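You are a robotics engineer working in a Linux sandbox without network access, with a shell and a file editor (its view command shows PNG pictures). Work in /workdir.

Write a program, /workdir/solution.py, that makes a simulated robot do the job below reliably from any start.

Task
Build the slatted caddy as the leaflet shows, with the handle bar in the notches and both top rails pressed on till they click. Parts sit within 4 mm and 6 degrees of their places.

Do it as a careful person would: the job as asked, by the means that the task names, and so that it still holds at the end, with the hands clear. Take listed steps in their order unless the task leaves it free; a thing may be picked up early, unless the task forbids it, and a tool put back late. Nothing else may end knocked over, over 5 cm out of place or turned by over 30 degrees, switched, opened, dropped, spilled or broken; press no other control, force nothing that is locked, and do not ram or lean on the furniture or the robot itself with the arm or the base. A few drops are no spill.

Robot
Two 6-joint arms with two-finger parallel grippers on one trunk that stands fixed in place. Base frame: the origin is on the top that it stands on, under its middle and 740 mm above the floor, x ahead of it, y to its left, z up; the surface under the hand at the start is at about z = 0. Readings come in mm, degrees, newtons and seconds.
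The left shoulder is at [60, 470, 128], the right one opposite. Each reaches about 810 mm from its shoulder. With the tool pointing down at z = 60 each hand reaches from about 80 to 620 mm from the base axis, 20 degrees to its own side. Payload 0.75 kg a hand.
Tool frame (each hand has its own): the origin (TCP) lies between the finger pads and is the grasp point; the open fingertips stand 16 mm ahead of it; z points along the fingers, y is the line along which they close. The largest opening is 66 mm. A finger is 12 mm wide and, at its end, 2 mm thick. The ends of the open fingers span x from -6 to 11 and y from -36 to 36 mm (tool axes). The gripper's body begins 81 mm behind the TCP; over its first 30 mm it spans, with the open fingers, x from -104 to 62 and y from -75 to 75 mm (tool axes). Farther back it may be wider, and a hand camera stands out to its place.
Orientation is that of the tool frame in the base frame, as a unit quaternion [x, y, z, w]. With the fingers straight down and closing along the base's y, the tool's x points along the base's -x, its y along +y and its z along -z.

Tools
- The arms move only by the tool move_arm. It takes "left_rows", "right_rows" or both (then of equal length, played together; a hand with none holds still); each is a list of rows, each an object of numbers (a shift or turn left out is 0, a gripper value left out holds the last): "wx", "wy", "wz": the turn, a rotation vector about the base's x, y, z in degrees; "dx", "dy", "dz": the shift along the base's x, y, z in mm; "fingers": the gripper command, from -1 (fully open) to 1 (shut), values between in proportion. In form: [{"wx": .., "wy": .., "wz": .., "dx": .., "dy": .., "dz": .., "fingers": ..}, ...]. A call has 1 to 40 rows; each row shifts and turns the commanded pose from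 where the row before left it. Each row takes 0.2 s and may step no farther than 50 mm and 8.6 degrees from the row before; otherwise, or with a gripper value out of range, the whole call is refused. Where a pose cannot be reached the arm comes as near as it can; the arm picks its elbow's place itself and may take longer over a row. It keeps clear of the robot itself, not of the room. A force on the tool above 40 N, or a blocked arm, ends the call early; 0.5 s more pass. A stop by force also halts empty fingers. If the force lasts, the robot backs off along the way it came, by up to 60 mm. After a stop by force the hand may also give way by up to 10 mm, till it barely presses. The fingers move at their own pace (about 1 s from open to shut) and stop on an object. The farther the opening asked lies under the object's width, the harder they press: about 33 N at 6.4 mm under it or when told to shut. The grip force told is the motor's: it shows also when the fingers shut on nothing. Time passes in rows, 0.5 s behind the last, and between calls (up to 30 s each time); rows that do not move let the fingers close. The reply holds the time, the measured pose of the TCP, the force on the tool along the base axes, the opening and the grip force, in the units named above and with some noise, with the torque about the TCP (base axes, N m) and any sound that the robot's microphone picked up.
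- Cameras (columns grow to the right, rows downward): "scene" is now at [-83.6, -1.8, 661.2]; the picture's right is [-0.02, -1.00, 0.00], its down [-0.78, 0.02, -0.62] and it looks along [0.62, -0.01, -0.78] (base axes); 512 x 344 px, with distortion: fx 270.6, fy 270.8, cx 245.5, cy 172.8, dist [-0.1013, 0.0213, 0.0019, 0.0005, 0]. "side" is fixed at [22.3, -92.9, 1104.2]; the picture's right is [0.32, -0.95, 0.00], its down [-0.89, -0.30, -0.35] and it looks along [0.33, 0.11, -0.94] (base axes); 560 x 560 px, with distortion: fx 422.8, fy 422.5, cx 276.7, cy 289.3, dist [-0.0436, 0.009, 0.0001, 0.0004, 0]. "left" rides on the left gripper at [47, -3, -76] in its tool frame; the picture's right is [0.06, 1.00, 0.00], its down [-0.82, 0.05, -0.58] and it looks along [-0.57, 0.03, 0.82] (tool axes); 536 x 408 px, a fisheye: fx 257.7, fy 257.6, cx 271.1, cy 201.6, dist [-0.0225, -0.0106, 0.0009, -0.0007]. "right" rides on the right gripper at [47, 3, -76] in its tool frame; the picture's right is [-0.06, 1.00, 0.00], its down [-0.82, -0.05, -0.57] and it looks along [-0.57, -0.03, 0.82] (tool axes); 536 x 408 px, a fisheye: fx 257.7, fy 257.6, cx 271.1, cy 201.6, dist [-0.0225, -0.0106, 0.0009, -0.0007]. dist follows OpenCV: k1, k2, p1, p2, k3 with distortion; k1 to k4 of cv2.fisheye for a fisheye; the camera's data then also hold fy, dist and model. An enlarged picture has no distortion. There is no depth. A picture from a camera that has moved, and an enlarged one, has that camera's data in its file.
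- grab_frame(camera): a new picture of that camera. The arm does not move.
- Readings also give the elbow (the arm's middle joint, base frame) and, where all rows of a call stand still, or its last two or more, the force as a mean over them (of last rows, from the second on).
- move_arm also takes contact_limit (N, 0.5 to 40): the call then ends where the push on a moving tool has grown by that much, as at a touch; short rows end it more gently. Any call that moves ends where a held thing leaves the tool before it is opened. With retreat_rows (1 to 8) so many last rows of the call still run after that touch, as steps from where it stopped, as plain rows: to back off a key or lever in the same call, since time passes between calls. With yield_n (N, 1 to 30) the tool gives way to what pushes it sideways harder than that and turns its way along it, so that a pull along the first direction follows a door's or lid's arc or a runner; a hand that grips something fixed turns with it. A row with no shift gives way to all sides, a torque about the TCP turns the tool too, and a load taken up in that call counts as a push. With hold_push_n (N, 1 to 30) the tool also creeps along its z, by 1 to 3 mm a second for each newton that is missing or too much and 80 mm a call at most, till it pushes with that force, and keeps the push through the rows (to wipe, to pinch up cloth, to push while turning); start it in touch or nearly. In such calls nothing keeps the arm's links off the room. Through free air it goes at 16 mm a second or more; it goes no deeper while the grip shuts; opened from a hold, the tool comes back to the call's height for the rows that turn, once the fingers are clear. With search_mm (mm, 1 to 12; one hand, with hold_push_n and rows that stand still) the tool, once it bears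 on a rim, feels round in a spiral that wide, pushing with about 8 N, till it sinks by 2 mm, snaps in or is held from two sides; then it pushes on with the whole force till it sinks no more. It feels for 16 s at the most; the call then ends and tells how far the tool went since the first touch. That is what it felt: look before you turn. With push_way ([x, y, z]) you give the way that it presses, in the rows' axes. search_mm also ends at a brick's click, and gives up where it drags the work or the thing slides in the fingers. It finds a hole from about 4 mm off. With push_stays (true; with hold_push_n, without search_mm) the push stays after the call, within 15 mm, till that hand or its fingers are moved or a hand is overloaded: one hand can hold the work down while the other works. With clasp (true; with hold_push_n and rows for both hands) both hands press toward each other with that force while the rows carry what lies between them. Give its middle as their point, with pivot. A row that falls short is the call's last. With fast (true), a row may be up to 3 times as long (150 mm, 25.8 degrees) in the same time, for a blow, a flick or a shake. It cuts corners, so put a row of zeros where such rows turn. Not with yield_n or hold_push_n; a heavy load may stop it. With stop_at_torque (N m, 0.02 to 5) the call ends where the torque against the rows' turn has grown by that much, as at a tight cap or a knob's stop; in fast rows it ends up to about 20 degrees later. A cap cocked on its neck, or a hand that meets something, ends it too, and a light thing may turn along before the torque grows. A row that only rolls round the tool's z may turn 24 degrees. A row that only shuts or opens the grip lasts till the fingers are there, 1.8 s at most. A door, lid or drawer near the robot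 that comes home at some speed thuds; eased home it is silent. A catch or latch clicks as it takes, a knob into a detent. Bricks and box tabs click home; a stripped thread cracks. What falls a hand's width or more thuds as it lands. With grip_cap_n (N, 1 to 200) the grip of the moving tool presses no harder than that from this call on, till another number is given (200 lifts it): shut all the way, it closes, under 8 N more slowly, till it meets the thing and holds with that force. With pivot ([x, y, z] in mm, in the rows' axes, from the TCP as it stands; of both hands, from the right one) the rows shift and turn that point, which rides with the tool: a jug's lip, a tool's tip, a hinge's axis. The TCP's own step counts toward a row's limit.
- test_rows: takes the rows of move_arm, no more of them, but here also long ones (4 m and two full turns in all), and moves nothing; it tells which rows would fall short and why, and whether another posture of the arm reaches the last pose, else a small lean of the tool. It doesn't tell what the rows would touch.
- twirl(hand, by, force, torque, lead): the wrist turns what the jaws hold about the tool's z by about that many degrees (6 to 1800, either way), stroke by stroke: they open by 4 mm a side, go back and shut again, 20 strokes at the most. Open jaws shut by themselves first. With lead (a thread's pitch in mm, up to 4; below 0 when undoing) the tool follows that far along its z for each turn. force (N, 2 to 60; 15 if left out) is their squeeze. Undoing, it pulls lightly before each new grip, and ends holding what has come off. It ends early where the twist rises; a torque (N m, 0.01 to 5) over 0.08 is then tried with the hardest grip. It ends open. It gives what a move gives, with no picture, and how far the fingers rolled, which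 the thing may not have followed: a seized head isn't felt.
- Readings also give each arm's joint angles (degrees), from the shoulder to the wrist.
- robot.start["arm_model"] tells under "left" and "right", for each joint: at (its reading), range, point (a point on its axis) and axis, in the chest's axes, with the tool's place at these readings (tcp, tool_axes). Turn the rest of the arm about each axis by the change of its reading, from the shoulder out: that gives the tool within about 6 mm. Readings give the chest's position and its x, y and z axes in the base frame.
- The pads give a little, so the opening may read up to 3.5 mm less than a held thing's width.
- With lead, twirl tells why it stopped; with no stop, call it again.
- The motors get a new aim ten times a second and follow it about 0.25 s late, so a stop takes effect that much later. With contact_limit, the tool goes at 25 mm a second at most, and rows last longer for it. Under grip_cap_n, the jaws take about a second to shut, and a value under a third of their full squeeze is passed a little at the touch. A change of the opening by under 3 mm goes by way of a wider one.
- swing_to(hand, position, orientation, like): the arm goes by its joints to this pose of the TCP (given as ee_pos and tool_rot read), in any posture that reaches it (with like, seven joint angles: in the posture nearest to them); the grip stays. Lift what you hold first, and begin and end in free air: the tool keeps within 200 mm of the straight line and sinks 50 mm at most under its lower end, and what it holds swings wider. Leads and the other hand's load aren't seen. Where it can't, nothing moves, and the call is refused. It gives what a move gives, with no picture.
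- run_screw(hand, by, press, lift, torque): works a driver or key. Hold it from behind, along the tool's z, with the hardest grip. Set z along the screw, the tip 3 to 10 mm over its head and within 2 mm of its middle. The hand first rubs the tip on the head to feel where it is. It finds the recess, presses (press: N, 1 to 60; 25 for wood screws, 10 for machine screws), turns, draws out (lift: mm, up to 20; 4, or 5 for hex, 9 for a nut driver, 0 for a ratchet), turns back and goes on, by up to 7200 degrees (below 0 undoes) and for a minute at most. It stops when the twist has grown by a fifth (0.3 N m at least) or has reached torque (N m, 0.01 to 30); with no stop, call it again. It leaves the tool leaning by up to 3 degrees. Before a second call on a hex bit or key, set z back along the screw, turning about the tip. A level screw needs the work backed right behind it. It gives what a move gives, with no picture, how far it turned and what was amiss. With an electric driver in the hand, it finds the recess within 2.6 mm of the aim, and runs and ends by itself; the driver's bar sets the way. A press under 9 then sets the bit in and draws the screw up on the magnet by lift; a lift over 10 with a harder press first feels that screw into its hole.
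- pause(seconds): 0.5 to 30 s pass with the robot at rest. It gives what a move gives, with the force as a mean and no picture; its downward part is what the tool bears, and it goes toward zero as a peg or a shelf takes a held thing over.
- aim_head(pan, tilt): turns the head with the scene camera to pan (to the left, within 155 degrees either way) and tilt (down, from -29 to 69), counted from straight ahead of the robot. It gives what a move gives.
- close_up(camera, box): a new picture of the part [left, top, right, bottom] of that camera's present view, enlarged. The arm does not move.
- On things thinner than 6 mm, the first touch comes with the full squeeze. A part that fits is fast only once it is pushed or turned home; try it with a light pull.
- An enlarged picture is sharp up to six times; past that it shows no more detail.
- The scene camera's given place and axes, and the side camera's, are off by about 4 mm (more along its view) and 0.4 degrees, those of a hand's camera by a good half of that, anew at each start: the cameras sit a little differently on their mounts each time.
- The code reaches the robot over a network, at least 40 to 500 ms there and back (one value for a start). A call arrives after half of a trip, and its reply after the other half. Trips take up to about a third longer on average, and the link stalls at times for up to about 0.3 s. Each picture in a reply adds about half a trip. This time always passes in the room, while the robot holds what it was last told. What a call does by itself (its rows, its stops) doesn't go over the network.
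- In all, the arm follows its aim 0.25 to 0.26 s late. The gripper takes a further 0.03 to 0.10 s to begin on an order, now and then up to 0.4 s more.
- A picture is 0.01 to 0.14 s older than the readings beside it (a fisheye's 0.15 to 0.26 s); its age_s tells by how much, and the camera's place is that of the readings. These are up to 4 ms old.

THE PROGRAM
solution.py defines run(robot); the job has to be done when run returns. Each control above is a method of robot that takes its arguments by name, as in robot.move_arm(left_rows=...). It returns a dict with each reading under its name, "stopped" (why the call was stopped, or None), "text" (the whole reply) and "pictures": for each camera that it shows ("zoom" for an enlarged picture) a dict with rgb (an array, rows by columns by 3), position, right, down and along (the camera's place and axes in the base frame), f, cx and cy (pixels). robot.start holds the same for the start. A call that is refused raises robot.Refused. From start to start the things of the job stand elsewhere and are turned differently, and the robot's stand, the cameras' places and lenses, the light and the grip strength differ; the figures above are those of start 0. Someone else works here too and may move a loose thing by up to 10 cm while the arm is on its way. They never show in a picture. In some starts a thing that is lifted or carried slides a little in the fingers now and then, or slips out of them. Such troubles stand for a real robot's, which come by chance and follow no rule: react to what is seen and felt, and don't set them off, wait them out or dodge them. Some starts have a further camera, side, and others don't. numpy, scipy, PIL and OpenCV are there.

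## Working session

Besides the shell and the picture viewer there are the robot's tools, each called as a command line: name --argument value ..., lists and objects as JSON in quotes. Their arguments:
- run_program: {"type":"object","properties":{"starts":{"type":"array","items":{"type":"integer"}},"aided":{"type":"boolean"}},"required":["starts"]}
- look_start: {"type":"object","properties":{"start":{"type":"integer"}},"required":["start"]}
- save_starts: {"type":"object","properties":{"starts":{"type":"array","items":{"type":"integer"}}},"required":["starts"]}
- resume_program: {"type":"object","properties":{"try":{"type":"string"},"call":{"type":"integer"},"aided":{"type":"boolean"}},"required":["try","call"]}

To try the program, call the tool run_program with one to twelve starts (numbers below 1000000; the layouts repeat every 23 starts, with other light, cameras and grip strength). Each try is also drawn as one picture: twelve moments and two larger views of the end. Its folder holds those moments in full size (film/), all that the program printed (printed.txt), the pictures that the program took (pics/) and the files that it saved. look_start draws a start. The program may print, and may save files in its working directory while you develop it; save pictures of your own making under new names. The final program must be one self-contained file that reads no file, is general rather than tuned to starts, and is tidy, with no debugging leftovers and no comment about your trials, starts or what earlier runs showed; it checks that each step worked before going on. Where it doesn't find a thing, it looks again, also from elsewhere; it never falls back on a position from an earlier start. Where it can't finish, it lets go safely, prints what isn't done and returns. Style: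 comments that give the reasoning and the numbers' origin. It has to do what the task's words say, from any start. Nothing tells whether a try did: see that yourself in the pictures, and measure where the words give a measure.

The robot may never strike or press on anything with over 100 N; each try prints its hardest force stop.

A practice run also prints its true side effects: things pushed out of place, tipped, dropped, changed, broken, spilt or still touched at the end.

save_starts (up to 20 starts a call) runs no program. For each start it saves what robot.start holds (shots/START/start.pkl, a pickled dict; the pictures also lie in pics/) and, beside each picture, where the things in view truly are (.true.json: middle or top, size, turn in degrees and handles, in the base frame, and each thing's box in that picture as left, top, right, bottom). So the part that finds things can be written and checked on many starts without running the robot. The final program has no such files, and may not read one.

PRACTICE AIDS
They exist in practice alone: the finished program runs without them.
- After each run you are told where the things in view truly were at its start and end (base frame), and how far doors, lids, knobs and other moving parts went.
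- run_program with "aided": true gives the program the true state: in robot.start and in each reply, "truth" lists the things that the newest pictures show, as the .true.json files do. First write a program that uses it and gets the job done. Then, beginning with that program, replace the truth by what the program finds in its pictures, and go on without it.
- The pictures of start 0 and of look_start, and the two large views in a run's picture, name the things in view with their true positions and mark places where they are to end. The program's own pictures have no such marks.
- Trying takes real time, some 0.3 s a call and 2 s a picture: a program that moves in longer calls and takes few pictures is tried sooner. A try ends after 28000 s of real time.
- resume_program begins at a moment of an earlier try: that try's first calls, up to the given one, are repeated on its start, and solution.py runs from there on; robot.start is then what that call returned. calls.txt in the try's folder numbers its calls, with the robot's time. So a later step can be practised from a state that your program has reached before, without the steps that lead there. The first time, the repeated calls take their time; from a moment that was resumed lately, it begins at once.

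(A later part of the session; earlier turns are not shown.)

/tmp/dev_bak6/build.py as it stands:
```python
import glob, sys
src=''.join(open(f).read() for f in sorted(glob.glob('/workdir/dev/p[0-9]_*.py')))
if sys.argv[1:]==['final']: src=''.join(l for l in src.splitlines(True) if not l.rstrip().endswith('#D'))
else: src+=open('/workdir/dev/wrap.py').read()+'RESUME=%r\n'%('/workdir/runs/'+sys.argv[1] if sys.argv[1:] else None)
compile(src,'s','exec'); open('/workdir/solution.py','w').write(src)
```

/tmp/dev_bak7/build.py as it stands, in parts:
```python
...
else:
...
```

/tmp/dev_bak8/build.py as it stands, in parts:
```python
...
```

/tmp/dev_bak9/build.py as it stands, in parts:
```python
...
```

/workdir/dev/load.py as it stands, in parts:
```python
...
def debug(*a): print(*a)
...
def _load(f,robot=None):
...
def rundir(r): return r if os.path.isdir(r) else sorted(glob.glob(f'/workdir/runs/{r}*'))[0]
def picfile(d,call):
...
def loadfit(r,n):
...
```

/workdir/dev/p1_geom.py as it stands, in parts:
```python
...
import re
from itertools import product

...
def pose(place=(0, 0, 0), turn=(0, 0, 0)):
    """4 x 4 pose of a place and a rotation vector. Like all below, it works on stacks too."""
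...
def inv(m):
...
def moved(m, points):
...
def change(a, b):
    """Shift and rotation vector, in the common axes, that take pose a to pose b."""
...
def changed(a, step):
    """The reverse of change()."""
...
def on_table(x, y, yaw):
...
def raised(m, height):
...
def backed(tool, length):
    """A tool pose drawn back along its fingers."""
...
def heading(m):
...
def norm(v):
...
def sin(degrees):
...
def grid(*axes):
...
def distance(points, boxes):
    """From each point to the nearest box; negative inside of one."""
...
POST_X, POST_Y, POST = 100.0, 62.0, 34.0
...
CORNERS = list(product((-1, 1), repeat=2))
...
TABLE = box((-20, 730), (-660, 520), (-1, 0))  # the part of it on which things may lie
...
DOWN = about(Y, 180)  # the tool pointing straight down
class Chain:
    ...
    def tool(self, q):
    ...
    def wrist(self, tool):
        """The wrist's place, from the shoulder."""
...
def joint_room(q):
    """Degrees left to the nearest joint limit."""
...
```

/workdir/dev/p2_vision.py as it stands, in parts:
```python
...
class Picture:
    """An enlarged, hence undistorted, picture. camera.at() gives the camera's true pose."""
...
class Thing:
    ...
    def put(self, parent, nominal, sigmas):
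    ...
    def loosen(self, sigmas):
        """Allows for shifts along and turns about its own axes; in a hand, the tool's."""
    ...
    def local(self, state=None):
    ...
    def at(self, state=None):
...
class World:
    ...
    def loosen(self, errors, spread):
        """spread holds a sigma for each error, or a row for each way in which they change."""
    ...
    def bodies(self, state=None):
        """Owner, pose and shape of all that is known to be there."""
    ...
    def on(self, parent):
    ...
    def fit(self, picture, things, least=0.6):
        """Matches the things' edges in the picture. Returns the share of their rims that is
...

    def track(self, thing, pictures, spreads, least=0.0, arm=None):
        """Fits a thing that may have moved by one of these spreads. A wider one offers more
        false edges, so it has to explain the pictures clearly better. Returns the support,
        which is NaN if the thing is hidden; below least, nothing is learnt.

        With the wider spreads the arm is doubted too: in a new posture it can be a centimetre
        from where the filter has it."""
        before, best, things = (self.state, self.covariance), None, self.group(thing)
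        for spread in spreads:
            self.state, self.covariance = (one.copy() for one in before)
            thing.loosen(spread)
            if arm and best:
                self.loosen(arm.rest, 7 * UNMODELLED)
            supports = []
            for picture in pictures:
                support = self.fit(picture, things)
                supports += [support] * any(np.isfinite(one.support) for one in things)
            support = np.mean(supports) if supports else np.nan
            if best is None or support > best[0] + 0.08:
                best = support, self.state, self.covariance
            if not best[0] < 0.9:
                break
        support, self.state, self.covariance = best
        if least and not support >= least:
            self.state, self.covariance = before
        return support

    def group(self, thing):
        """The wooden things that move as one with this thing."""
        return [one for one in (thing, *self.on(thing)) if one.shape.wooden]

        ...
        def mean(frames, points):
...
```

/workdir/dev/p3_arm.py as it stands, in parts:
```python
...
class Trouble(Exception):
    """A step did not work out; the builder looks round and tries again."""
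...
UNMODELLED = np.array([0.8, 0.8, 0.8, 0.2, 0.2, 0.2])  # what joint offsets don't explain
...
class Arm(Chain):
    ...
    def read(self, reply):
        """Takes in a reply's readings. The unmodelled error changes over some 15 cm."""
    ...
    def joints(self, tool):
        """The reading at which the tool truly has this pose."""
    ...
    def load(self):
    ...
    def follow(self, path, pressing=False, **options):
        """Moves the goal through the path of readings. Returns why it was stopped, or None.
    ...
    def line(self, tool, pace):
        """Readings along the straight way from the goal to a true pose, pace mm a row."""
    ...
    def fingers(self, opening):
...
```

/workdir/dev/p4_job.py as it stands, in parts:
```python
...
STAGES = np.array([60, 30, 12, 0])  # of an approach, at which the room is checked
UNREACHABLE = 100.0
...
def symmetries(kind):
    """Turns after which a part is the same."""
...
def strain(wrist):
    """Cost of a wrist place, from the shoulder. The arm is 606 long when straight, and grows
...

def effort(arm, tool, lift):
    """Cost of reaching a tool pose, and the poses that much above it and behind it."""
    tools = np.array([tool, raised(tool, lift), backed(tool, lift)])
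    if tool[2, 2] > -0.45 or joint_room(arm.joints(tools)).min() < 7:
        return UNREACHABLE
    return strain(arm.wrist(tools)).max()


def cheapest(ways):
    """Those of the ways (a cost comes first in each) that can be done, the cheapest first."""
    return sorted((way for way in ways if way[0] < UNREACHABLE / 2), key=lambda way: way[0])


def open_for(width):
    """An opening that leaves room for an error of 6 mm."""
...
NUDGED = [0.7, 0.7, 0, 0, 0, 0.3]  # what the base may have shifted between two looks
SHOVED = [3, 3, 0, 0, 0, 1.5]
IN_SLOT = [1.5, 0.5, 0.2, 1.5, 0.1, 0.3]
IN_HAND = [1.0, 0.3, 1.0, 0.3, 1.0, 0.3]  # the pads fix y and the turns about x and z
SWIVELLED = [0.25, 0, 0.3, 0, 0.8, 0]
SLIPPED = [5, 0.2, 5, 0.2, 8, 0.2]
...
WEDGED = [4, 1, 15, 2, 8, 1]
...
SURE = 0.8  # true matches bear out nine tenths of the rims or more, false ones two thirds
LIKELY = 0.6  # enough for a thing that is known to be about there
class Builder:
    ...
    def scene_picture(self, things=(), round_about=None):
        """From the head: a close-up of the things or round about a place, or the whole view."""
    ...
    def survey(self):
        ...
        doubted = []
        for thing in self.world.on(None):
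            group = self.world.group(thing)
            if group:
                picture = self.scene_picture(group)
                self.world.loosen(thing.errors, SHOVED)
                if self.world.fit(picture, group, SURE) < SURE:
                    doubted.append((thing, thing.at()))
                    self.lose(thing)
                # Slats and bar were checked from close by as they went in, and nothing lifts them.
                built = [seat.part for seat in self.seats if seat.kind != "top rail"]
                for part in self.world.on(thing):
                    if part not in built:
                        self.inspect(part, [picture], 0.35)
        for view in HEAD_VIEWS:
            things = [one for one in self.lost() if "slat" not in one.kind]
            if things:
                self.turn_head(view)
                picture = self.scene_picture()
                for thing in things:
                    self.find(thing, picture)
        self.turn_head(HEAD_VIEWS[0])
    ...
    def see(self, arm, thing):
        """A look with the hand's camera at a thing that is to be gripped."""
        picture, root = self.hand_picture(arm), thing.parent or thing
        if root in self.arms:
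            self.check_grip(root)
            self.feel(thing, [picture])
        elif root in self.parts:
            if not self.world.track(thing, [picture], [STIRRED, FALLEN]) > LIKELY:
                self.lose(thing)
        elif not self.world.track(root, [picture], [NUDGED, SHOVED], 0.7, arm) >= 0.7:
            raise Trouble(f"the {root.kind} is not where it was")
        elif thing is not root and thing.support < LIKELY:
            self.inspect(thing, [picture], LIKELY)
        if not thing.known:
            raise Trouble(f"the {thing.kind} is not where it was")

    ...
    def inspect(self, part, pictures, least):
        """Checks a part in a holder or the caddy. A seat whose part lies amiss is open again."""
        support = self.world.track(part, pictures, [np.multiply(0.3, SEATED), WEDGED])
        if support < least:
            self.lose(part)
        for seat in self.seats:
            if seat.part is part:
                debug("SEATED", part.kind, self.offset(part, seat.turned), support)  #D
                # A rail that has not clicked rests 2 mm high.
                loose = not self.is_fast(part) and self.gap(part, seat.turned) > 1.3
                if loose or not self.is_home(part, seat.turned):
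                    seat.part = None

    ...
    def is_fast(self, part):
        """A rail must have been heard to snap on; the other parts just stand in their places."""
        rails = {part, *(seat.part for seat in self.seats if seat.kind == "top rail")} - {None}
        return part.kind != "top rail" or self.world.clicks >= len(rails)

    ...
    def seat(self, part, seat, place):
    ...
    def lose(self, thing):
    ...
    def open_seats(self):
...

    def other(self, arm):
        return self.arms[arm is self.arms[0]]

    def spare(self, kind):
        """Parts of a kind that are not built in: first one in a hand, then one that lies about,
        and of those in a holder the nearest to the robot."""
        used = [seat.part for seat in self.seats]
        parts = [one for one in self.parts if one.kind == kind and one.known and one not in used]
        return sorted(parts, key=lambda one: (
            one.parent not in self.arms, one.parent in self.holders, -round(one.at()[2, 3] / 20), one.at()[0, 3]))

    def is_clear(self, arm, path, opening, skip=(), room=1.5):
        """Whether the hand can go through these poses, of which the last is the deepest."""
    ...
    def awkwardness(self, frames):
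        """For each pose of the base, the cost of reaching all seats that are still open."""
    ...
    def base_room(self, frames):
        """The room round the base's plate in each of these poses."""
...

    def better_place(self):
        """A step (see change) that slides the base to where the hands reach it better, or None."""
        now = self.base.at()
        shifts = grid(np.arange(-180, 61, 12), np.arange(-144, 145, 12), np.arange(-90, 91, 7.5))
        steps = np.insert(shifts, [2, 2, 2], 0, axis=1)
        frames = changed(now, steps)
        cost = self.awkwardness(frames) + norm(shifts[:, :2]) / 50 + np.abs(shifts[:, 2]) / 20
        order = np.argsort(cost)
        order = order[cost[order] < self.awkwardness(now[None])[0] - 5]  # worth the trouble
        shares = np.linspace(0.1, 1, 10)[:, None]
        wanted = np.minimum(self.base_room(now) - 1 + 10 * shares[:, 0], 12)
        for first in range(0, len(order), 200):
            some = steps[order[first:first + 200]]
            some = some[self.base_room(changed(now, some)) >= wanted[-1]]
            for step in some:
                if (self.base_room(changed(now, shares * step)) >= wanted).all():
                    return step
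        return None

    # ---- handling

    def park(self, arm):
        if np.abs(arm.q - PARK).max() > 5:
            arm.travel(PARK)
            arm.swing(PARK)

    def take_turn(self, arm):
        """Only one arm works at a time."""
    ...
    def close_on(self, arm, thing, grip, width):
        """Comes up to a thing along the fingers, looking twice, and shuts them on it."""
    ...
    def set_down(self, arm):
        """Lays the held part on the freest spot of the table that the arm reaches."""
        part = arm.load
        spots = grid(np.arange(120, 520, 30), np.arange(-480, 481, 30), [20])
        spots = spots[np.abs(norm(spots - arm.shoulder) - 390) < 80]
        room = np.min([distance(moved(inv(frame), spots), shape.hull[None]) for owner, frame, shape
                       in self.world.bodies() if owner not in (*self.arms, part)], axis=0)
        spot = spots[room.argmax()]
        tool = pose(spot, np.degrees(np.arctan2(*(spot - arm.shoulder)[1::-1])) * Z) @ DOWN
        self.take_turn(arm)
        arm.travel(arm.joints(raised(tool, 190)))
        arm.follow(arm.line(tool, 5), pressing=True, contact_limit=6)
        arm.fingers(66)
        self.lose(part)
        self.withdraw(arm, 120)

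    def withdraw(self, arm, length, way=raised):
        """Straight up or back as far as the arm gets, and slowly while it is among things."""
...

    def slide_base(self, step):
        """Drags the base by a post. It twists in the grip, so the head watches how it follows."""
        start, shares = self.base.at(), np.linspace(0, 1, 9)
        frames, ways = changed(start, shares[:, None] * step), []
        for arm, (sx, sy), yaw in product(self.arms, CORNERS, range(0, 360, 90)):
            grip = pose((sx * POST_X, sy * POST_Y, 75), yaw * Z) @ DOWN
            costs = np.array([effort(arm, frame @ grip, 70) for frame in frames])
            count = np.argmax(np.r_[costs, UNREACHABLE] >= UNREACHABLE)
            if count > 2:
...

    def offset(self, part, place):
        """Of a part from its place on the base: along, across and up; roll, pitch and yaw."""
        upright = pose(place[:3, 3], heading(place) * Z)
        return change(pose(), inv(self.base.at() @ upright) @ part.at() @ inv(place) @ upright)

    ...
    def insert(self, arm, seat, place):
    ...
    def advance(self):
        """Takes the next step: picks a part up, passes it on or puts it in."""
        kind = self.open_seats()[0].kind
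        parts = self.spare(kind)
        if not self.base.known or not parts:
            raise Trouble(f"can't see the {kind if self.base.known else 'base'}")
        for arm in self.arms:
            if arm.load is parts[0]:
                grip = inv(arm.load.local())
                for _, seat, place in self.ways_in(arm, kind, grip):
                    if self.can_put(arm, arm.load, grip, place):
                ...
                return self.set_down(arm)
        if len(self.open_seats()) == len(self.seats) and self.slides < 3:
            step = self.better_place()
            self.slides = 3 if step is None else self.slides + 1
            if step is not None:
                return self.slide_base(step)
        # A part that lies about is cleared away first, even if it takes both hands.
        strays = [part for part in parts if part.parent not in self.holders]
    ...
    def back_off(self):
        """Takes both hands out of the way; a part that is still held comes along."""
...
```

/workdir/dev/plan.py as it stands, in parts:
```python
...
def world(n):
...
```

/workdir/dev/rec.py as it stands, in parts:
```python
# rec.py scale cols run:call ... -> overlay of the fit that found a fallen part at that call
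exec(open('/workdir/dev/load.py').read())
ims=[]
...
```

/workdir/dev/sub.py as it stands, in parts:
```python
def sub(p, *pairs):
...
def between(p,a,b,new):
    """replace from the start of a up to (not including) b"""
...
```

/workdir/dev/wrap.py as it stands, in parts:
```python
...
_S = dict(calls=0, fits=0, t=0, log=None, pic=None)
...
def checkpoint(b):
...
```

View /tmp/o.png

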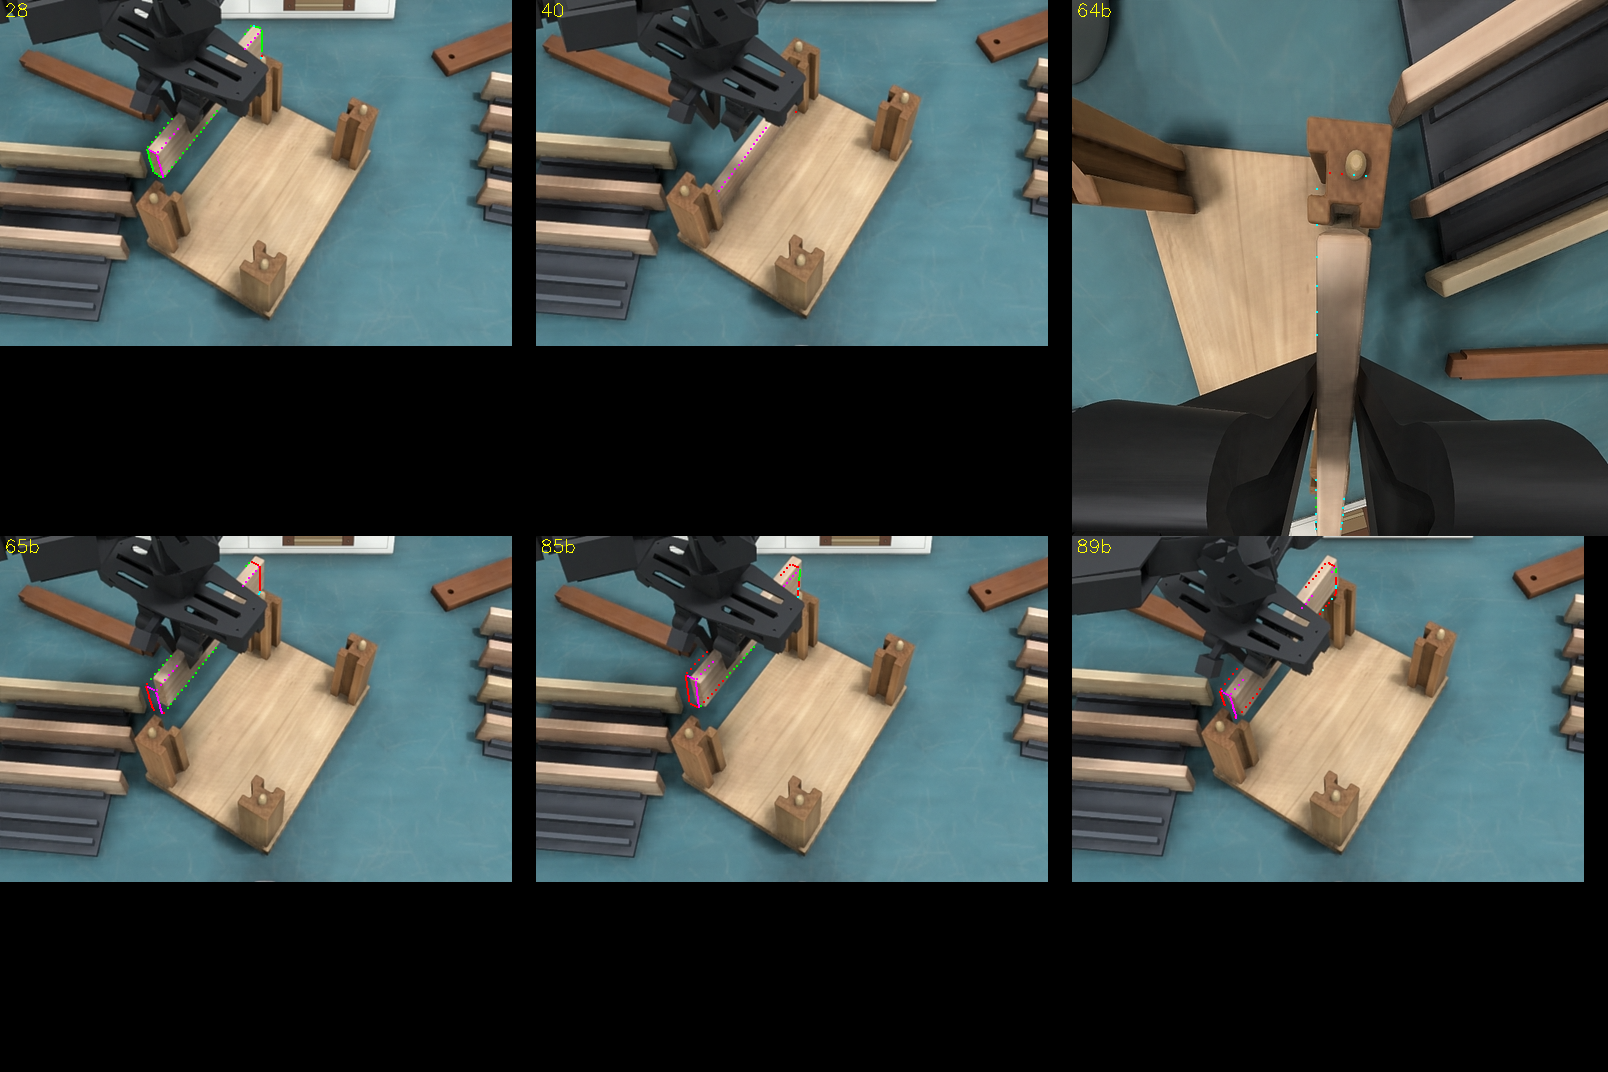

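```bash
cd /workdir && cat > /tmp/e1.py <<'EOF'
exec(open('/workdir/dev/sub.py').read())
between('dev/p2_vision.py', '    def track(self', '    def group(self', '''    def track(self, thing, pictures, spreads, least=0.0, arm=None):
        """Fits a thing that may have moved by one of these spreads. A wider one offers more
        false edges, so it has to explain the pictures clearly better. Returns the support,
        which is NaN if the thing is hidden; below least, nothing is learnt.

        A false match in one picture would spoil the next, so both orders are tried. With the
        wider spreads the arm is doubted too: in a new posture it can be a centimetre from
        where the filter has it."""
        before, best, things = (self.state, self.covariance), None, self.group(thing)
        supports = {}  # a pose that hides the thing from a picture gains nothing by that
        for spread, order in product(spreads, permutations(pictures)):
            self.state, self.covariance = (one.copy() for one in before)
            thing.loosen(spread)
            if arm and spread is not spreads[0]:
                self.loosen(arm.rest, 7 * UNMODELLED)
            for picture in order:
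                support = self.fit(picture, things)
                if any(np.isfinite(one.support) for one in things):
                    supports[picture] = support
            support = np.mean([*supports.values()] or np.nan)
            if best is None or support > best[0] + 0.08:
                best = support, self.state, self.covariance
            if not best[0] < 0.9:
                break
        support, self.state, self.covariance = best
        if least and not support >= least:
            self.state, self.covariance = before
        return support

''')
sub('dev/p1_geom.py', 'from itertools import product', 'from itertools import permutations, product')
EOF
cat dev/sub.py; cat dev/load.py
```

```text
def sub(p, *pairs):
    p='/workdir/dev/'+p; s=open(p).read()
    for a,b in zip(pairs[::2],pairs[1::2]):
        assert s.count(a)==1,(s.count(a),a)
        s=s.replace(a,b)
    open(p,'w').write(s)
def between(p,a,b,new):
    """replace from the start of a up to (not including) b"""
    p='/workdir/dev/'+p; s=open(p).read(); assert s.count(a)==1,(s.count(a),a); i=s.index(a); j=s.index(b,i+1) if b else len(s)
    open(p,'w').write(s[:i]+new+s[j:])
import glob, json, pickle, sys, os, time
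for _f in sorted(glob.glob('/workdir/dev/p[0-9]_*.py')): exec(compile(open(_f).read(),_f,'exec'))
np.set_printoptions(precision=2,suppress=True,linewidth=200)
def undist(p):
    K=np.array([[p['f'],0,p['cx']],[0,p['fy'],p['cy']],[0,0,1]]); f=p['f']*.92; K2=np.array([[f,0,p['cx']],[0,f,p['cy']],[0,0,1]])
    q=dict(p); q['rgb']=cv2.undistort(p['rgb'],K,np.array(p['dist']),None,K2); q['f']=f; return q
def campose(p):
    u,_,v=np.linalg.svd(np.array([p['right'],p['down'],p['along']]).T); m=pose(p['position']); m[:3,:3]=u@v; return m
def truth(n):
    T={}
    for f in sorted(glob.glob(f'/workdir/shots/{n}/pics/*.true.json')):
        for t in json.load(open(f))['things']: T[(t['name'],*t['centre'])]=t
    return list(T.values())
def overlay(W,P,things,rgb,sc=1.5):
    E=Edges(W,P,things,W.state,np.zeros((len(W.state),1)),0); im=cv2.resize(rgb[...,::-1].copy(),None,fx=sc,fy=sc,interpolation=cv2.INTER_CUBIC)
    if len(E.pixels):
        m=E.pull(np.zeros(len(E.pixels)),.5)[0]
        for u,f,r,k in zip(E.pixels,E.free,E.rim,m):
            c=(0,0,255) if k<.2 and r else (0,255,0) if f else (255,255,0) if r else (255,0,255)
            u=((u+.5)*sc).astype(int); im[u[1]-1:u[1]+1,u[0]-1:u[0]+1]=c
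    return im
def mont(ims,cols,out='/tmp/o.png'):
    H=max(i.shape[0] for i in ims); Wd=max(i.shape[1] for i in ims)
    ims=[cv2.copyMakeBorder(i,0,H-i.shape[0],0,Wd-i.shape[1],cv2.BORDER_CONSTANT) for i in ims]
    while len(ims)%cols: ims.append(np.zeros_like(ims[0]))
    cv2.imwrite(out,np.vstack([np.hstack(ims[r*cols:(r+1)*cols]) for r in range(len(ims)//cols)]))
def debug(*a): print(*a)
def checkpoint(b): pass
def _load(f,robot=None):
    import builtins; builtins._ns=globals()
    class U(pickle.Unpickler):
        def persistent_load(self,k): return robot if k=='robot' else SHAPES[k[6:]]
    return U(open(f,'rb')).load()
def rundir(r): return r if os.path.isdir(r) else sorted(glob.glob(f'/workdir/runs/{r}*'))[0]
def picfile(d,call):
    calls=[int(l.split()[0]) for l in open(d+'/calls.txt') if 'close_up' in l]; files=sorted(glob.glob(d+'/pics/*_zoom.png'),key=lambda f:int(os.path.basename(f).split('_')[0]))
    return files[calls.index(call)-len(calls)]
def loadfit(r,n):
    d=rundir(r); W,meta,cam,things=_load(f'{d}/fits/{n}.pkl'); meta['rgb']=cv2.imread(picfile(d,meta['call']))[...,::-1].copy()
    return W,Picture(meta,cam),things,meta['rgb']
```

```bash
cd /workdir && sed -i "s#'dev/p#'p#g" /tmp/e1.py && python /tmp/e1.py && cat > /tmp/e2.py <<'EOF'
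exec(open('/workdir/dev/sub.py').read())
sub('p4_job.py', '''                debug("SEATED", part.kind, self.offset(part, seat.turned), support)  #D
''', '''                debug("SEATED", part.kind, self.offset(part, seat.turned), support)  #D
                if self.offset(part, seat.turned)[2] < -2:  # a false match: it can't be that low
                    self.seat(part, seat, seat.turned)
''',
'''        """Lays the held part on the freest spot of the table that the arm reaches."""''',
'''        """Lays the held part on a free spot of the table, well away from its edges."""''',
'''        room = np.min([distance(moved(inv(frame), spots), shape.hull[None]) for owner, frame, shape
                       in self.world.bodies() if owner not in (*self.arms, part)], axis=0)
        spot = spots[room.argmax()]
''', '''        room = np.minimum(spots - TABLE[0], TABLE[1] - spots)[:, :2].min(1)
        for owner, frame, shape in self.world.bodies():
            if owner not in (*self.arms, part):
                room = np.minimum(room, distance(moved(inv(frame), spots), shape.hull[None]))
        spot = spots[room.argmax()]
''')
EOF
python /tmp/e2.py && cat > /tmp/t1.py <<'EOF'
exec(open('/workdir/dev/load.py').read())
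def two(r,a,b):
    W,P,things,rgb=loadfit(r,a)
    W2,meta,cam,_=_load(f'{rundir(r)}/fits/{b}.pkl'); meta['rgb']=cv2.imread(picfile(rundir(r),meta['call']))[...,::-1].copy()
    head=cam; head.world=W
    return W,[P,Picture(meta,head)],things
W,Ps,th=two('031_start258',64,65); b=th[0].local(); t=time.time()
print(W.track(th[0],Ps,[np.zeros(6),SLIPPED],0.7), change(b,th[0].local()), time.time()-t)
W,Ps,th=two('031_start258',39,40); b=th[0].local()
print(W.track(th[0],Ps,[np.zeros(6),WEDGED]), change(b,th[0].local()))
EOF
python /tmp/t1.py
```

```text
0.912438920631214 [-9.42  0.1  -0.78 -0.09  0.57 -0.12] 0.5518341064453125
0.8520825531128824 [ 0.02  0.47 -0.38 -0.13  0.04 -0.02]
```

```bash
cd /workdir && for s in 253 255 256 257 260 261; do echo == $s; grep -E -B6 "TROUBLE" runs/031_start$s/dbg.txt | cut -c1-130 | grep -v checkpoint | tail -14; grep -E "RECOVER|NUDGE|PASS|SWUNG" runs/031_start$s/dbg.txt | cut -c1-140; done
```

```text
== 253
[264 553s]    fit174 scene notched slatx1 0.99 d=0.3/0.1
[264 553s] SEATED notched slat [-0.5  0.2 -0.4 -0.1 -0.2  0.1] 0.9891965439199781
[264 553s] PLAN pick handle bar left [50.   0.  11.2] [-0.1 -0.  -1. ] [ 0.1 -0.1 -1. ]
[269 572s]    fit175 left handle barx1 0.00 d=0.0/0.0
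[269 572s]    fit176 left handle barx1 0.00 d=0.0/0.0
[269 572s] TROUBLE the handle bar is not where it was
== 255
[325 588s] SEATED handle bar [-0.8  1.2 -0.9 -0.2 -0.1 -0.3] 0.9947768913263857
[327 588s] test right hand would fall short: row 9, 10 (row 9: the arm would meet the other arm; short by 168.0 mm and 46.0 degree
[327 588s] PLAN pick top rail right [ 0.   0.  12.8] [-0.2  0.  -1. ] [-0.2  0.  -1. ]
[332 604s]    fit216 right top railx1 0.05 d=0.0/0.0
[332 604s]    fit217 right top railx1 0.06 d=0.0/0.0
[332 604s] TROUBLE the top rail is not where it was
[358 637s] PASS top rail right [-0.7  0.  -0.7  6.4  0.   9.4] [  0.2   0.   -1.  -38.    0.   12.8] [320.  -18.4 194.2]
== 256
[10 9s] survey [('leaflet', [510.0, -120.0, 0.0], 0), ('base', [279.0, -45.0, 0.0], 49), ('long holder', [235.0, 253.0, -0.0], 75)
[11 9s] slide [-48.  60.   0.   0.   0. -75.] right [-100.  -62.   75.] 8
[13 28s]    fit17 right basex1 0.99 d=12.3/1.6
[16 33s]    fit18 right basex1 0.07 d=0.0/0.0
[16 33s]    fit19 right basex1 0.12 d=0.0/0.0
[16 33s] TROUBLE the base is not where it was
== 257
[320 588s]    fit223 right top railx1 1.00 d=20.2/13.9
[320 588s]    fit224 scene top railx1 1.00 d=0.9/0.2
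[320 588s] in hand [10.1 -0.  24.4  0.1 28.9 -0.2] 39.0
[321 588s] PLAN put top rail right [-103.     0.   113.5] [ 88.   13.1  97.6 -23.8  38.8  36.9]
[322 593s] TEXT move_arm ['stopped in row 12 (right hand): the held thing left the tool; the commanded pose is now the measured on
[322 593s] TROUBLE the right arm was held up (stopped in row 12 (right hand): the held thing left the tool; the commanded pose is 
[320 588s] SWUNG
== 260
[10 9s] survey [('leaflet', [460.0, -48.0, -0.0], -6), ('base', [285.0, -61.0, 0.0], 7), ('long holder', [207.0, 219.0, -0.0], 108
[12 9s] slide [-72.  24.   0.   0.   0. -60.] left [-100.   62.   75.] 8
[14 28s]    fit17 left basex1 0.98 d=8.7/2.8
[17 36s]    fit18 left basex1 0.14 d=0.0/0.0
[17 36s]    fit19 left basex1 0.17 d=0.0/0.0
[17 36s] TROUBLE the base is not where it was
== 261
[40 85s] PLAN put long slat left [  0.  -62.   38.5] [69.9 22.  94.4 -2.3 64.2 38.9]
[43 89s]    fit25 left basex1 0.09 d=0.0/0.0
[43 89s]    fit26 scene basex1 0.13 d=0.0/0.0
[43 89s]    fit27 left basex1 0.12 d=0.0/0.0
[43 89s]    fit28 scene basex1 0.22 d=0.0/0.0
[43 89s] TROUBLE the base is not where it was
--
[194 348s] PLAN pick end slat right [ 0.   0.  12.5] [ 0. -0. -1.] [ 0.  0. -1.]
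[197 355s]    fit114 right notched slatx3 1.00 d=1.1/0.1
[199 357s]    fit115 right notched slatx3 1.00 d=0.5/0.1
[201 362s] grip miss [ 1.1 -0.5 -1.1  0.1  0.2  0.3] [0.7 0.2 1. ]
[202 363s] opening 10.9 [0.7 0.1 2.2]
[203 366s] TEXT move_arm ['stopped in row 12 (right hand): the held thing left the tool; the commanded pose is now the measured on
[203 366s] TROUBLE the right arm was held up (stopped in row 12 (right hand): the held thing left the tool; the commanded pose is 
[116 191s] PASS long slat right [  0.6   0.   -0.8 -61.3  -0.1  12.8] [  0.   1.  -0.  31. -12.   0.] [362.5   6.1 185.4]
[133 227s] PASS long slat left [ -0.    1.   -0.   32.  -12.6  -0.2] [  0.    0.   -1.  -35.    0.   12.5] [368.4  -0.1 191.2]
[219 396s] RECOVER found end slat [ 303.8 -262.9   30.1] [ 0.  0. -1.] 1.0
```

```bash
cd /workdir && for d in runs/029* runs/030* runs/031*; do if grep -q "TROUBLE the base is not" $d/dbg.txt; then echo == $d; grep -E "survey|TROUBLE|slide|SEATED" $d/dbg.txt | sed -E "s/survey .*\('base', (\[[^]]*\], -?[0-9]+)\).*/survey base \1/" | cut -c1-90 | awk '/TROUBLE the base/{c++; if(c<=1){print p2; print p1; print; n=3; next}} n>0{print; n--} {p2=p1;p1=$0}'; fi; done
```

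```text
== runs/029_start238
[372 676s] SEATED notched slat [ 0.7 -0.1 -0.7 -0.  -0.3  0.1] 0.9791675492193719
[401 731s] SEATED handle bar [-0.3  0.5 -0.8 -0.2 -0.1 -0.7] 0.9899409287192706
[418 764s] TROUBLE the base is not where it was
[423 775s] SEATED long slat [-0.1 -0.1 -0.8  0.1  0.  -0.1] 1.0000000000000002
[423 775s] SEATED long slat [ 0.1 -0.3 -0.5 -0.5 -0.1 -0.1] 0.9999999999999998
[423 775s] SEATED long slat [-0.7  0.5 -1.  -0.1 -0.1  0. ] nan
== runs/029_start242
[10 10s] survey base [302.0, -17.0, 0.0], 78
[13 10s] slide [-96. -24.   0.   0.   0.  45.] left [100.  62.  75.] 8
[18 36s] TROUBLE the base is not where it was
[32 51s] survey base [250.0, -35.0, 1.0], 77
[35 51s] slide [-36.   0.   0.   0.   0.  45.] left [100.  62.  75.] 8
[92 170s] SEATED long slat [ 0.6 -0.4 -0.1 -0.   0.  -0.1] 0.958549889734668
== runs/029_start247
[99 205s] SEATED long slat [ 0.1 -0.2 -0.2 -0.   0.  -0.2] 0.9844697560235116
[129 272s] SEATED end slat [ 1.1  0.4  0.1  0.2  0.2 -0. ] 0.9999999999999998
[143 297s] TROUBLE the base is not where it was
[149 316s] SEATED long slat [-0.8 -0.2 -1.4 -0.1  0.2 -0.1] 1.0000000000000002
[149 316s] SEATED long slat [-0.7  0.2  0.2  0.3 -0.4  0.1] 0.9810502806088138
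[149 316s] SEATED end slat [ 1.1  0.5  0.3  0.6  0.1 -0. ] 0.9670506293969562
== runs/030_start247
[293 592s] SEATED handle bar [ 0.5  1.  -1.  -0.1 -0.1 -0.3] 0.976707872994814
[324 653s] SEATED top rail [ 0.7 -0.6 -0.2  0.1  0.2  0.2] 0.9865480362254413
[340 682s] TROUBLE the base is not where it was
[347 697s] survey base [195.0, -71.0, 0.0], 134
[414 854s] SEATED top rail [ 0.2 -0.4  0.7  0.1 -0.  -0.2] 0.9954382997635618
[421 870s] SEATED top rail [ 0.7 -0.8 -0.2 -0.2  0.2  0.3] 0.9849717587729988
== runs/030_start251
[10 10s] survey base [338.0, -8.0, 0.0], 89
[12 10s] slide [-120.     0.     0.     0.     0.    67.5] left [100.  62.  75.] 8
[17 44s] TROUBLE the base is not where it was
[32 64s] survey base [286.0, 6.0, 1.0], 90
[32 64s] slide [ 24. -12.   0.   0.   0.  45.] left [100. -62.  75.] 8
[75 180s] SEATED long slat [-0.7  0.1 -0.5  0.  -0.  -0.3] 0.9806207677993319
== runs/031_start256
[10 9s] survey base [279.0, -45.0, 0.0], 49
[11 9s] slide [-48.  60.   0.   0.   0. -75.] right [-100.  -62.   75.] 8
[16 33s] TROUBLE the base is not where it was
[30 46s] survey base [209.0, -30.0, 0.0], 48
[33 46s] slide [ 0.  0.  0.  0.  0. 75.] left [100.  62.  75.] 8
[77 152s] SEATED long slat [-0.4 -0.3 -0.3  0.1 -0.3  0. ] 0.9665565229114259
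== runs/031_start260
[10 9s] survey base [285.0, -61.0, 0.0], 7
[12 9s] slide [-72.  24.   0.   0.   0. -60.] left [-100.   62.   75.] 8
[17 36s] TROUBLE the base is not where it was
[31 51s] survey base [305.0, 34.0, 0.0], 7
[31 51s] slide [-84.  -96.    0.    0.    0.  -67.5] left [-100.   62.   75.] 8
[78 152s] SEATED long slat [ 0.   0.4 -0.3 -0.1  0.1 -0.1] 0.986980313093005
== runs/031_start261
[10 9s] survey base [214.0, -56.0, 0.0], 157
[13 9s] slide [ 0.  48.   0.   0.   0.  -7.5] left [100. -62.  75.] 8
[43 89s] TROUBLE the base is not where it was
[55 101s] survey base [179.0, -76.0, 0.0], 148
[72 141s] SEATED long slat [ 0.4  0.5 -0.8 -0.2 -0.2 -0. ] 0.8047127979137338
[165 296s] SEATED long slat [ 0.1 -0.5 -0.5  0.2  0.3 -0.1] 1.0
```

```bash
cd /workdir && cat > /tmp/e3.py <<'EOF'
exec(open('/workdir/dev/sub.py').read())
F='p4_job.py'
between(F,'def effort(arm','def cheapest','''def effort(arm, tool, lift):
    """Cost of reaching a tool pose, and the poses that much above it and behind it."""
    if tool[..., 2, 2].max() > -0.45:
        return UNREACHABLE
    tools = np.array([tool, raised(tool, lift), backed(tool, lift)])
    cramped = joint_room(arm.joints(tools)) < 7
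    return np.where(cramped, UNREACHABLE, strain(arm.wrist(tools))).max(0)


''')
between(F,'    def better_place(self)','    # ---- handling','''    def better_place(self, gain):
        """A step (see change) that slides the base to where the cost of reaching it is so much
        lower, or None."""
        now = self.base.at()
        limit = self.awkwardness(now[None])[0] - gain
        if limit < 0:
            return None
        shifts = grid(np.arange(-180, 97, 12), np.arange(-144, 145, 12), np.arange(-90, 91, 7.5))
        steps = np.insert(shifts, [2, 2, 2], 0, axis=1)
        cost = (self.awkwardness(changed(now, steps))
                + norm(shifts[:, :2]) / 50 + np.abs(shifts[:, 2]) / gain_per_turn(self))
        order = np.argsort(cost)
        order = order[cost[order] < limit]
        shares = np.linspace(0.1, 1, 10)[:, None]
        wanted = np.minimum(self.base_room(now) - 1 + 10 * shares[:, 0], 12)
        for first in range(0, len(order), 200):
            some = steps[order[first:first + 200]]
            some = some[self.base_room(changed(now, some)) >= wanted[-1]]
            for step in some:
                if (self.base_room(changed(now, shares * step)) >= wanted).all():
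                    return step
        return None

    def handholds(self):
        """Cost, thing, tool pose on the base and width of the grips that can drag the caddy."""
        for (sx, sy), yaw in product(CORNERS, range(0, 360, 90)):
            yield 0, self.base, pose((sx * POST_X, sy * POST_Y, 75), yaw * Z) @ DOWN, POST
        for seat in self.seats:
            for (cost, grip), turn in product(seat.grips, symmetries(seat.kind)[:2]):
                if seat.part and cost < 1.2:
                    yield 2 + cost, seat.part, seat.place @ turn @ grip, seat.part.shape.size[1]

    def sliding(self, step):
        """The arm, thing, grip and width that take the base farthest along a step, and the
        base's pose there; or None."""
        frames, ways = changed(self.base.at(), np.linspace(0, 1, 9)[:, None] * step), []
        for arm, (cost, thing, grip, width) in product(self.arms, self.handholds()):
            costs = effort(arm, frames @ grip, 70)
            count = np.argmax(np.r_[costs, UNREACHABLE] >= UNREACHABLE)
            if count > 2 and not arm.load:
                cost += costs[:count].mean() - 3 * count
                ways.append((cost, arm, thing, grip, width, count - 1))
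        for _, arm, thing, grip, width, last in cheapest(ways):
            if all(self.is_clear(arm, raised(frames[k] @ grip, STAGES), open_for(width),
                                 self.world.group(self.base) if k else [thing])
                   for k in (0, last // 2, last)):
                return arm, thing, grip, width, frames[last]
        return None

'''.replace('gain_per_turn(self)','20'))
between(F,'    def slide_base(self','    def offset(self','''    def slide_base(self, arm, thing, grip, width, goal):
        """Drags the caddy. It twists in the grip, so the head watches how it follows."""
        debug("slide", change(self.base.at(), goal), arm.side, thing.kind, grip[:3, 3])  #D
        self.slides += 1
        self.take_turn(arm)
        self.close_on(arm, thing, inv(thing.at()) @ self.base.at() @ grip, width)
        for _ in range(8):
            start, before = self.base.at(), arm.at()
            left = change(start @ grip, goal @ grip)
            size = max(norm(left[:2]) / 70, abs(left[5]) / 25)  # in steps between two looks
            debug("left", left, arm.force)  #D
            if size < 0.1:
                break
            ahead = changed(start, change(start, goal) * (1, 1, 0, 0, 0, 1) / max(size, 1))
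            aim = changed(arm.tool(arm.goal), change(arm.tool(arm.q), before))
            stopped = arm.follow(arm.line(ahead @ inv(start) @ aim, 8), pressing=True)
            guess = arm.at() @ inv(before) @ start
            self.base.put(None, on_table(*guess[:2, 3], heading(guess)), DRAGGED)
            caddy = self.world.group(self.base)
            if self.world.fit(self.scene_picture(caddy), caddy, SURE) < SURE or stopped:
                break
        arm.fingers(open_for(width + 12))
        self.withdraw(arm, 100)
        self.base.loosen(SHOVED)
        self.see(arm, self.base)

''')
sub(F,'''SHOVED = [3, 3, 0, 0, 0, 1.5]
''','''SHOVED = [3, 3, 0, 0, 0, 1.5]
DRAGGED = [10, 10, 0.5, 0.2, 0.2, 5]
''',
'''        for arm in self.arms:
            if arm.load is parts[0]:
''','''        # Once the work has begun, the base is only slid if a seat is all but out of reach.
        begun = self.built() or any(arm.load for arm in self.arms)
        step = self.better_place(20 if begun else 5) if self.slides < 3 else None
        way = step is not None and self.sliding(step)
        if way:
            return self.slide_base(*way)
        for arm in self.arms:
            if arm.load is parts[0]:
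''',
'''        if len(self.open_seats()) == len(self.seats) and self.slides < 3:
            step = self.better_place()
            self.slides = 3 if step is None else self.slides + 1
            if step is not None:
                return self.slide_base(step)
''','',
'''                    self.lose(thing)
                # Slats and bar were checked from close by as they went in, and nothing lifts them.
                built = [seat.part for seat in self.seats if seat.kind != "top rail"]
                for part in self.world.on(thing):
                    if part not in built:
''','''                    self.lose(thing)
                    self.slides *= thing is not self.base
                # Slats and bar were checked from close by as they went in, and nothing lifts them.
                for part in self.world.on(thing):
                    if part.kind == "top rail" or part not in self.built():
''',
'''        elif thing is not root and thing.support < LIKELY:
''','''        elif thing not in (root, *self.built()) and thing.support < LIKELY:
''',
'''    def other(self, arm):
''','''    def built(self):
        return [seat.part for seat in self.seats if seat.part]

    def other(self, arm):
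''',
'''        used = [seat.part for seat in self.seats]
        parts = [one for one in self.parts if one.kind == kind and one.known and one not in used]
''','''        used = self.built()
        parts = [one for one in self.parts if one.kind == kind and one.known and one not in used]
''',
'''        rails = {part, *(seat.part for seat in self.seats if seat.kind == "top rail")} - {None}
''','''        rails = {one for one in (part, *self.built()) if one.kind == "top rail"}
''')
EOF
python /tmp/e3.py && cat >> dev/wrap.py <<'EOF'
_add = Builder.add_part
def _shoveadd(b):
    # dev only: the robot itself drags the caddy to a bad place, then forgets that it did
    if SHOVE and not _S.get('shoved'):
        if 'at' not in _S: _S['rg'] = np.random.default_rng(int(abs(b.arms[0].q[0]) * 1e4) + int(b.base.at()[0, 3] * 100)); _S['at'] = _S['rg'].integers(1, 11)
        if len(b.built()) >= _S['at']:
            _S['shoved'] = 1; now = b.base.at(); best = None
            for k in range(150):
                a = _S['rg'].uniform(0, 6.283); r = _S['rg'].uniform(70, 125); step = np.array([r * np.cos(a), r * np.sin(a), 0, 0, 0, _S['rg'].uniform(-20, 20)])
                if (b.base_room(changed(now, np.linspace(.2, 1, 6)[:, None] * step)) >= min(b.base_room(now) - 1, 5)).all():
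                    c = b.awkwardness(changed(now, step)[None])[0]
                    if best is None or c > best[0]: best = c, step
            way = best and b.sliding(best[1]); debug('SHOVE', len(b.built()), best, b.awkwardness(now[None]), bool(way))
            if way:
                b.slide_base(*way); b.back_off(); b.base.put(None, now, SHOVED); checkpoint(b); raise Trouble('shoved')
    _add(b)
Builder.add_part = _shoveadd
EOF
sed -i "s#+'DROPS=%s\\\\n'%os.environ.get('DROPS',0)#+'SHOVE=%s; DROPS=%s\\\\n'%(os.environ.get('SHOVE',0),os.environ.get('DROPS',0))#" dev/build.py && grep -n SHOVE dev/build.py
cat > /tmp/t2.py <<'EOF'
exec(open('/workdir/dev/load.py').read())
class R:
    def test_rows(s,**k): return {'text':'every row'}
for d in ['031_start261','031_start259','031_start253']:
    cks=sorted(glob.glob(f'/workdir/runs/{d}/ck*.pkl'),key=lambda f:int(f.split('ck')[-1][:-4]))
    for f in cks[::3]:
        b=_load(f,R())
        if not b.base.known or not b.open_seats(): continue
        t=time.time(); begun=b.built() or any(a.load for a in b.arms); s=b.better_place(20 if begun else 5); t1=time.time()-t
        w=b.sliding(np.array([-40,20,0,0,0,10.]))
        print(d,f.split('/')[-1],len(b.built()),b.awkwardness(b.base.at()[None]),s,'%.1fs %.1fs'%(t1,time.time()-t-t1), w and (w[0].side,w[1].kind,w[2][:3,3]))
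EOF
python /tmp/t2.py
```

```text
10:    src+=open('/workdir/dev/wrap.py').read()+'LIMIT=%s\n'%os.environ.get('LIMIT',1800)+'SHOVE=%s; DROPS=%s\n'%(os.environ.get('SHOVE',0),os.environ.get('DROPS',0))+'RESUME=%r\n'%R
031_start261 ck10.pkl 0 [26.35] [ 0.  48.   0.   0.   0.  -7.5] 3.2s 0.4s ('left', 'base', array([100., -62.,  75.]))
031_start261 ck43.pkl 0 [6.02] None 0.4s 0.4s ('right', 'base', array([-100.,   62.,   75.]))
031_start261 ck116.pkl 1 [43.81] [48. 60.  0.  0.  0.  0.] 3.0s 0.4s ('left', 'long slat', array([ 35., -62.,  51.]))
031_start261 ck165.pkl 2 [27.07] [48.  36.   0.   0.   0.  -7.5] 3.5s 0.5s ('left', 'base', array([100., -62.,  75.]))
031_start261 ck203.pkl 3 [26.88] [48.  36.   0.   0.   0.  -7.5] 2.8s 0.3s ('left', 'base', array([100., -62.,  75.]))
031_start261 ck248.pkl 4 [17.84] None 0.3s 0.4s ('left', 'long slat', array([ 35., -62.,  51.]))
031_start261 ck290.pkl 5 [17.88] None 0.2s 0.4s ('right', 'long slat', array([ 35., -62.,  51.]))
031_start261 ck337.pkl 7 [10.95] None 0.1s 0.4s ('left', 'long slat', array([ 35., -62.,  51.]))
031_start261 ck383.pkl 8 [5.38] None 0.2s 0.5s ('right', 'long slat', array([ 35., -62.,  51.]))
031_start261 ck435.pkl 10 [4.66] None 0.0s 0.3s ('left', 'long slat', array([ 35., -62.,  51.]))
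031_start259 ck10.pkl 0 [6.81] None 3.1s 0.4s ('left', 'base', array([100., -62.,  75.]))
031_start259 ck51.pkl 1 [5.76] None 0.3s 0.3s ('right', 'base', array([-100.,  -62.,   75.]))
031_start259 ck99.pkl 3 [3.77] None 0.2s 0.3s ('left', 'base', array([100., -62.,  75.]))
031_start259 ck143.pkl 4 [2.62] None 0.3s 0.4s ('right', 'long slat', array([-35., -62.,  51.]))
031_start259 ck195.pkl 6 [1.45] None 0.1s 0.4s ('left', 'end slat', array([100.,   0.,  51.]))
031_start259 ck240.pkl 7 [1.36] None 0.1s 0.3s ('left', 'end slat', array([100.,   0.,  51.]))
031_start259 ck285.pkl 9 [0.83] None 0.1s 0.4s ('right', 'long slat', array([-35., -62.,  51.]))
031_start259 ck328.pkl 10 [0.88] None 0.1s 0.3s ('left', 'long slat', array([ 35., -62.,  51.]))
031_start253 ck10.pkl 0 [41.91] [-12. -36.   0.   0.   0.  15.] 2.9s 0.3s ('left', 'base', array([100., -62.,  75.]))
031_start253 ck51.pkl 1 [6.48] None 0.2s 0.3s ('left', 'base', array([100., -62.,  75.]))
031_start253 ck97.pkl 2 [6.39] None 0.2s 0.4s ('left', 'base', array([100., -62.,  75.]))
031_start253 ck143.pkl 4 [4.19] None 0.2s 0.4s ('left', 'long slat', array([ 35., -62.,  51.]))
031_start253 ck188.pkl 5 [4.19] None 0.3s 0.4s ('right', 'long slat', array([35., 62., 51.]))
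031_start253 ck235.pkl 7 [3.72] None 0.1s 0.4s ('left', 'long slat', array([ 35., -62.,  51.]))
031_start253 ck269.pkl 8 [2.19] None 0.1s 0.5s ('left', 'long slat', array([ 35., -62.,  51.]))
031_start253 ck306.pkl 9 [2.27] None 0.1s 0.5s ('left', 'long slat', array([ 35., -62.,  51.]))
031_start253 ck348.pkl 10 [1.46] None 0.1s 0.4s ('left', 'long slat', array([ 35., -62.,  51.]))
```

```bash
cd /workdir && SHOVE=1 DROPS=0.15 LIMIT=3000 python dev/build.py && tail -3 solution.py
```

```text
LIMIT=3000
SHOVE=1; DROPS=0.15
RESUME={}
```

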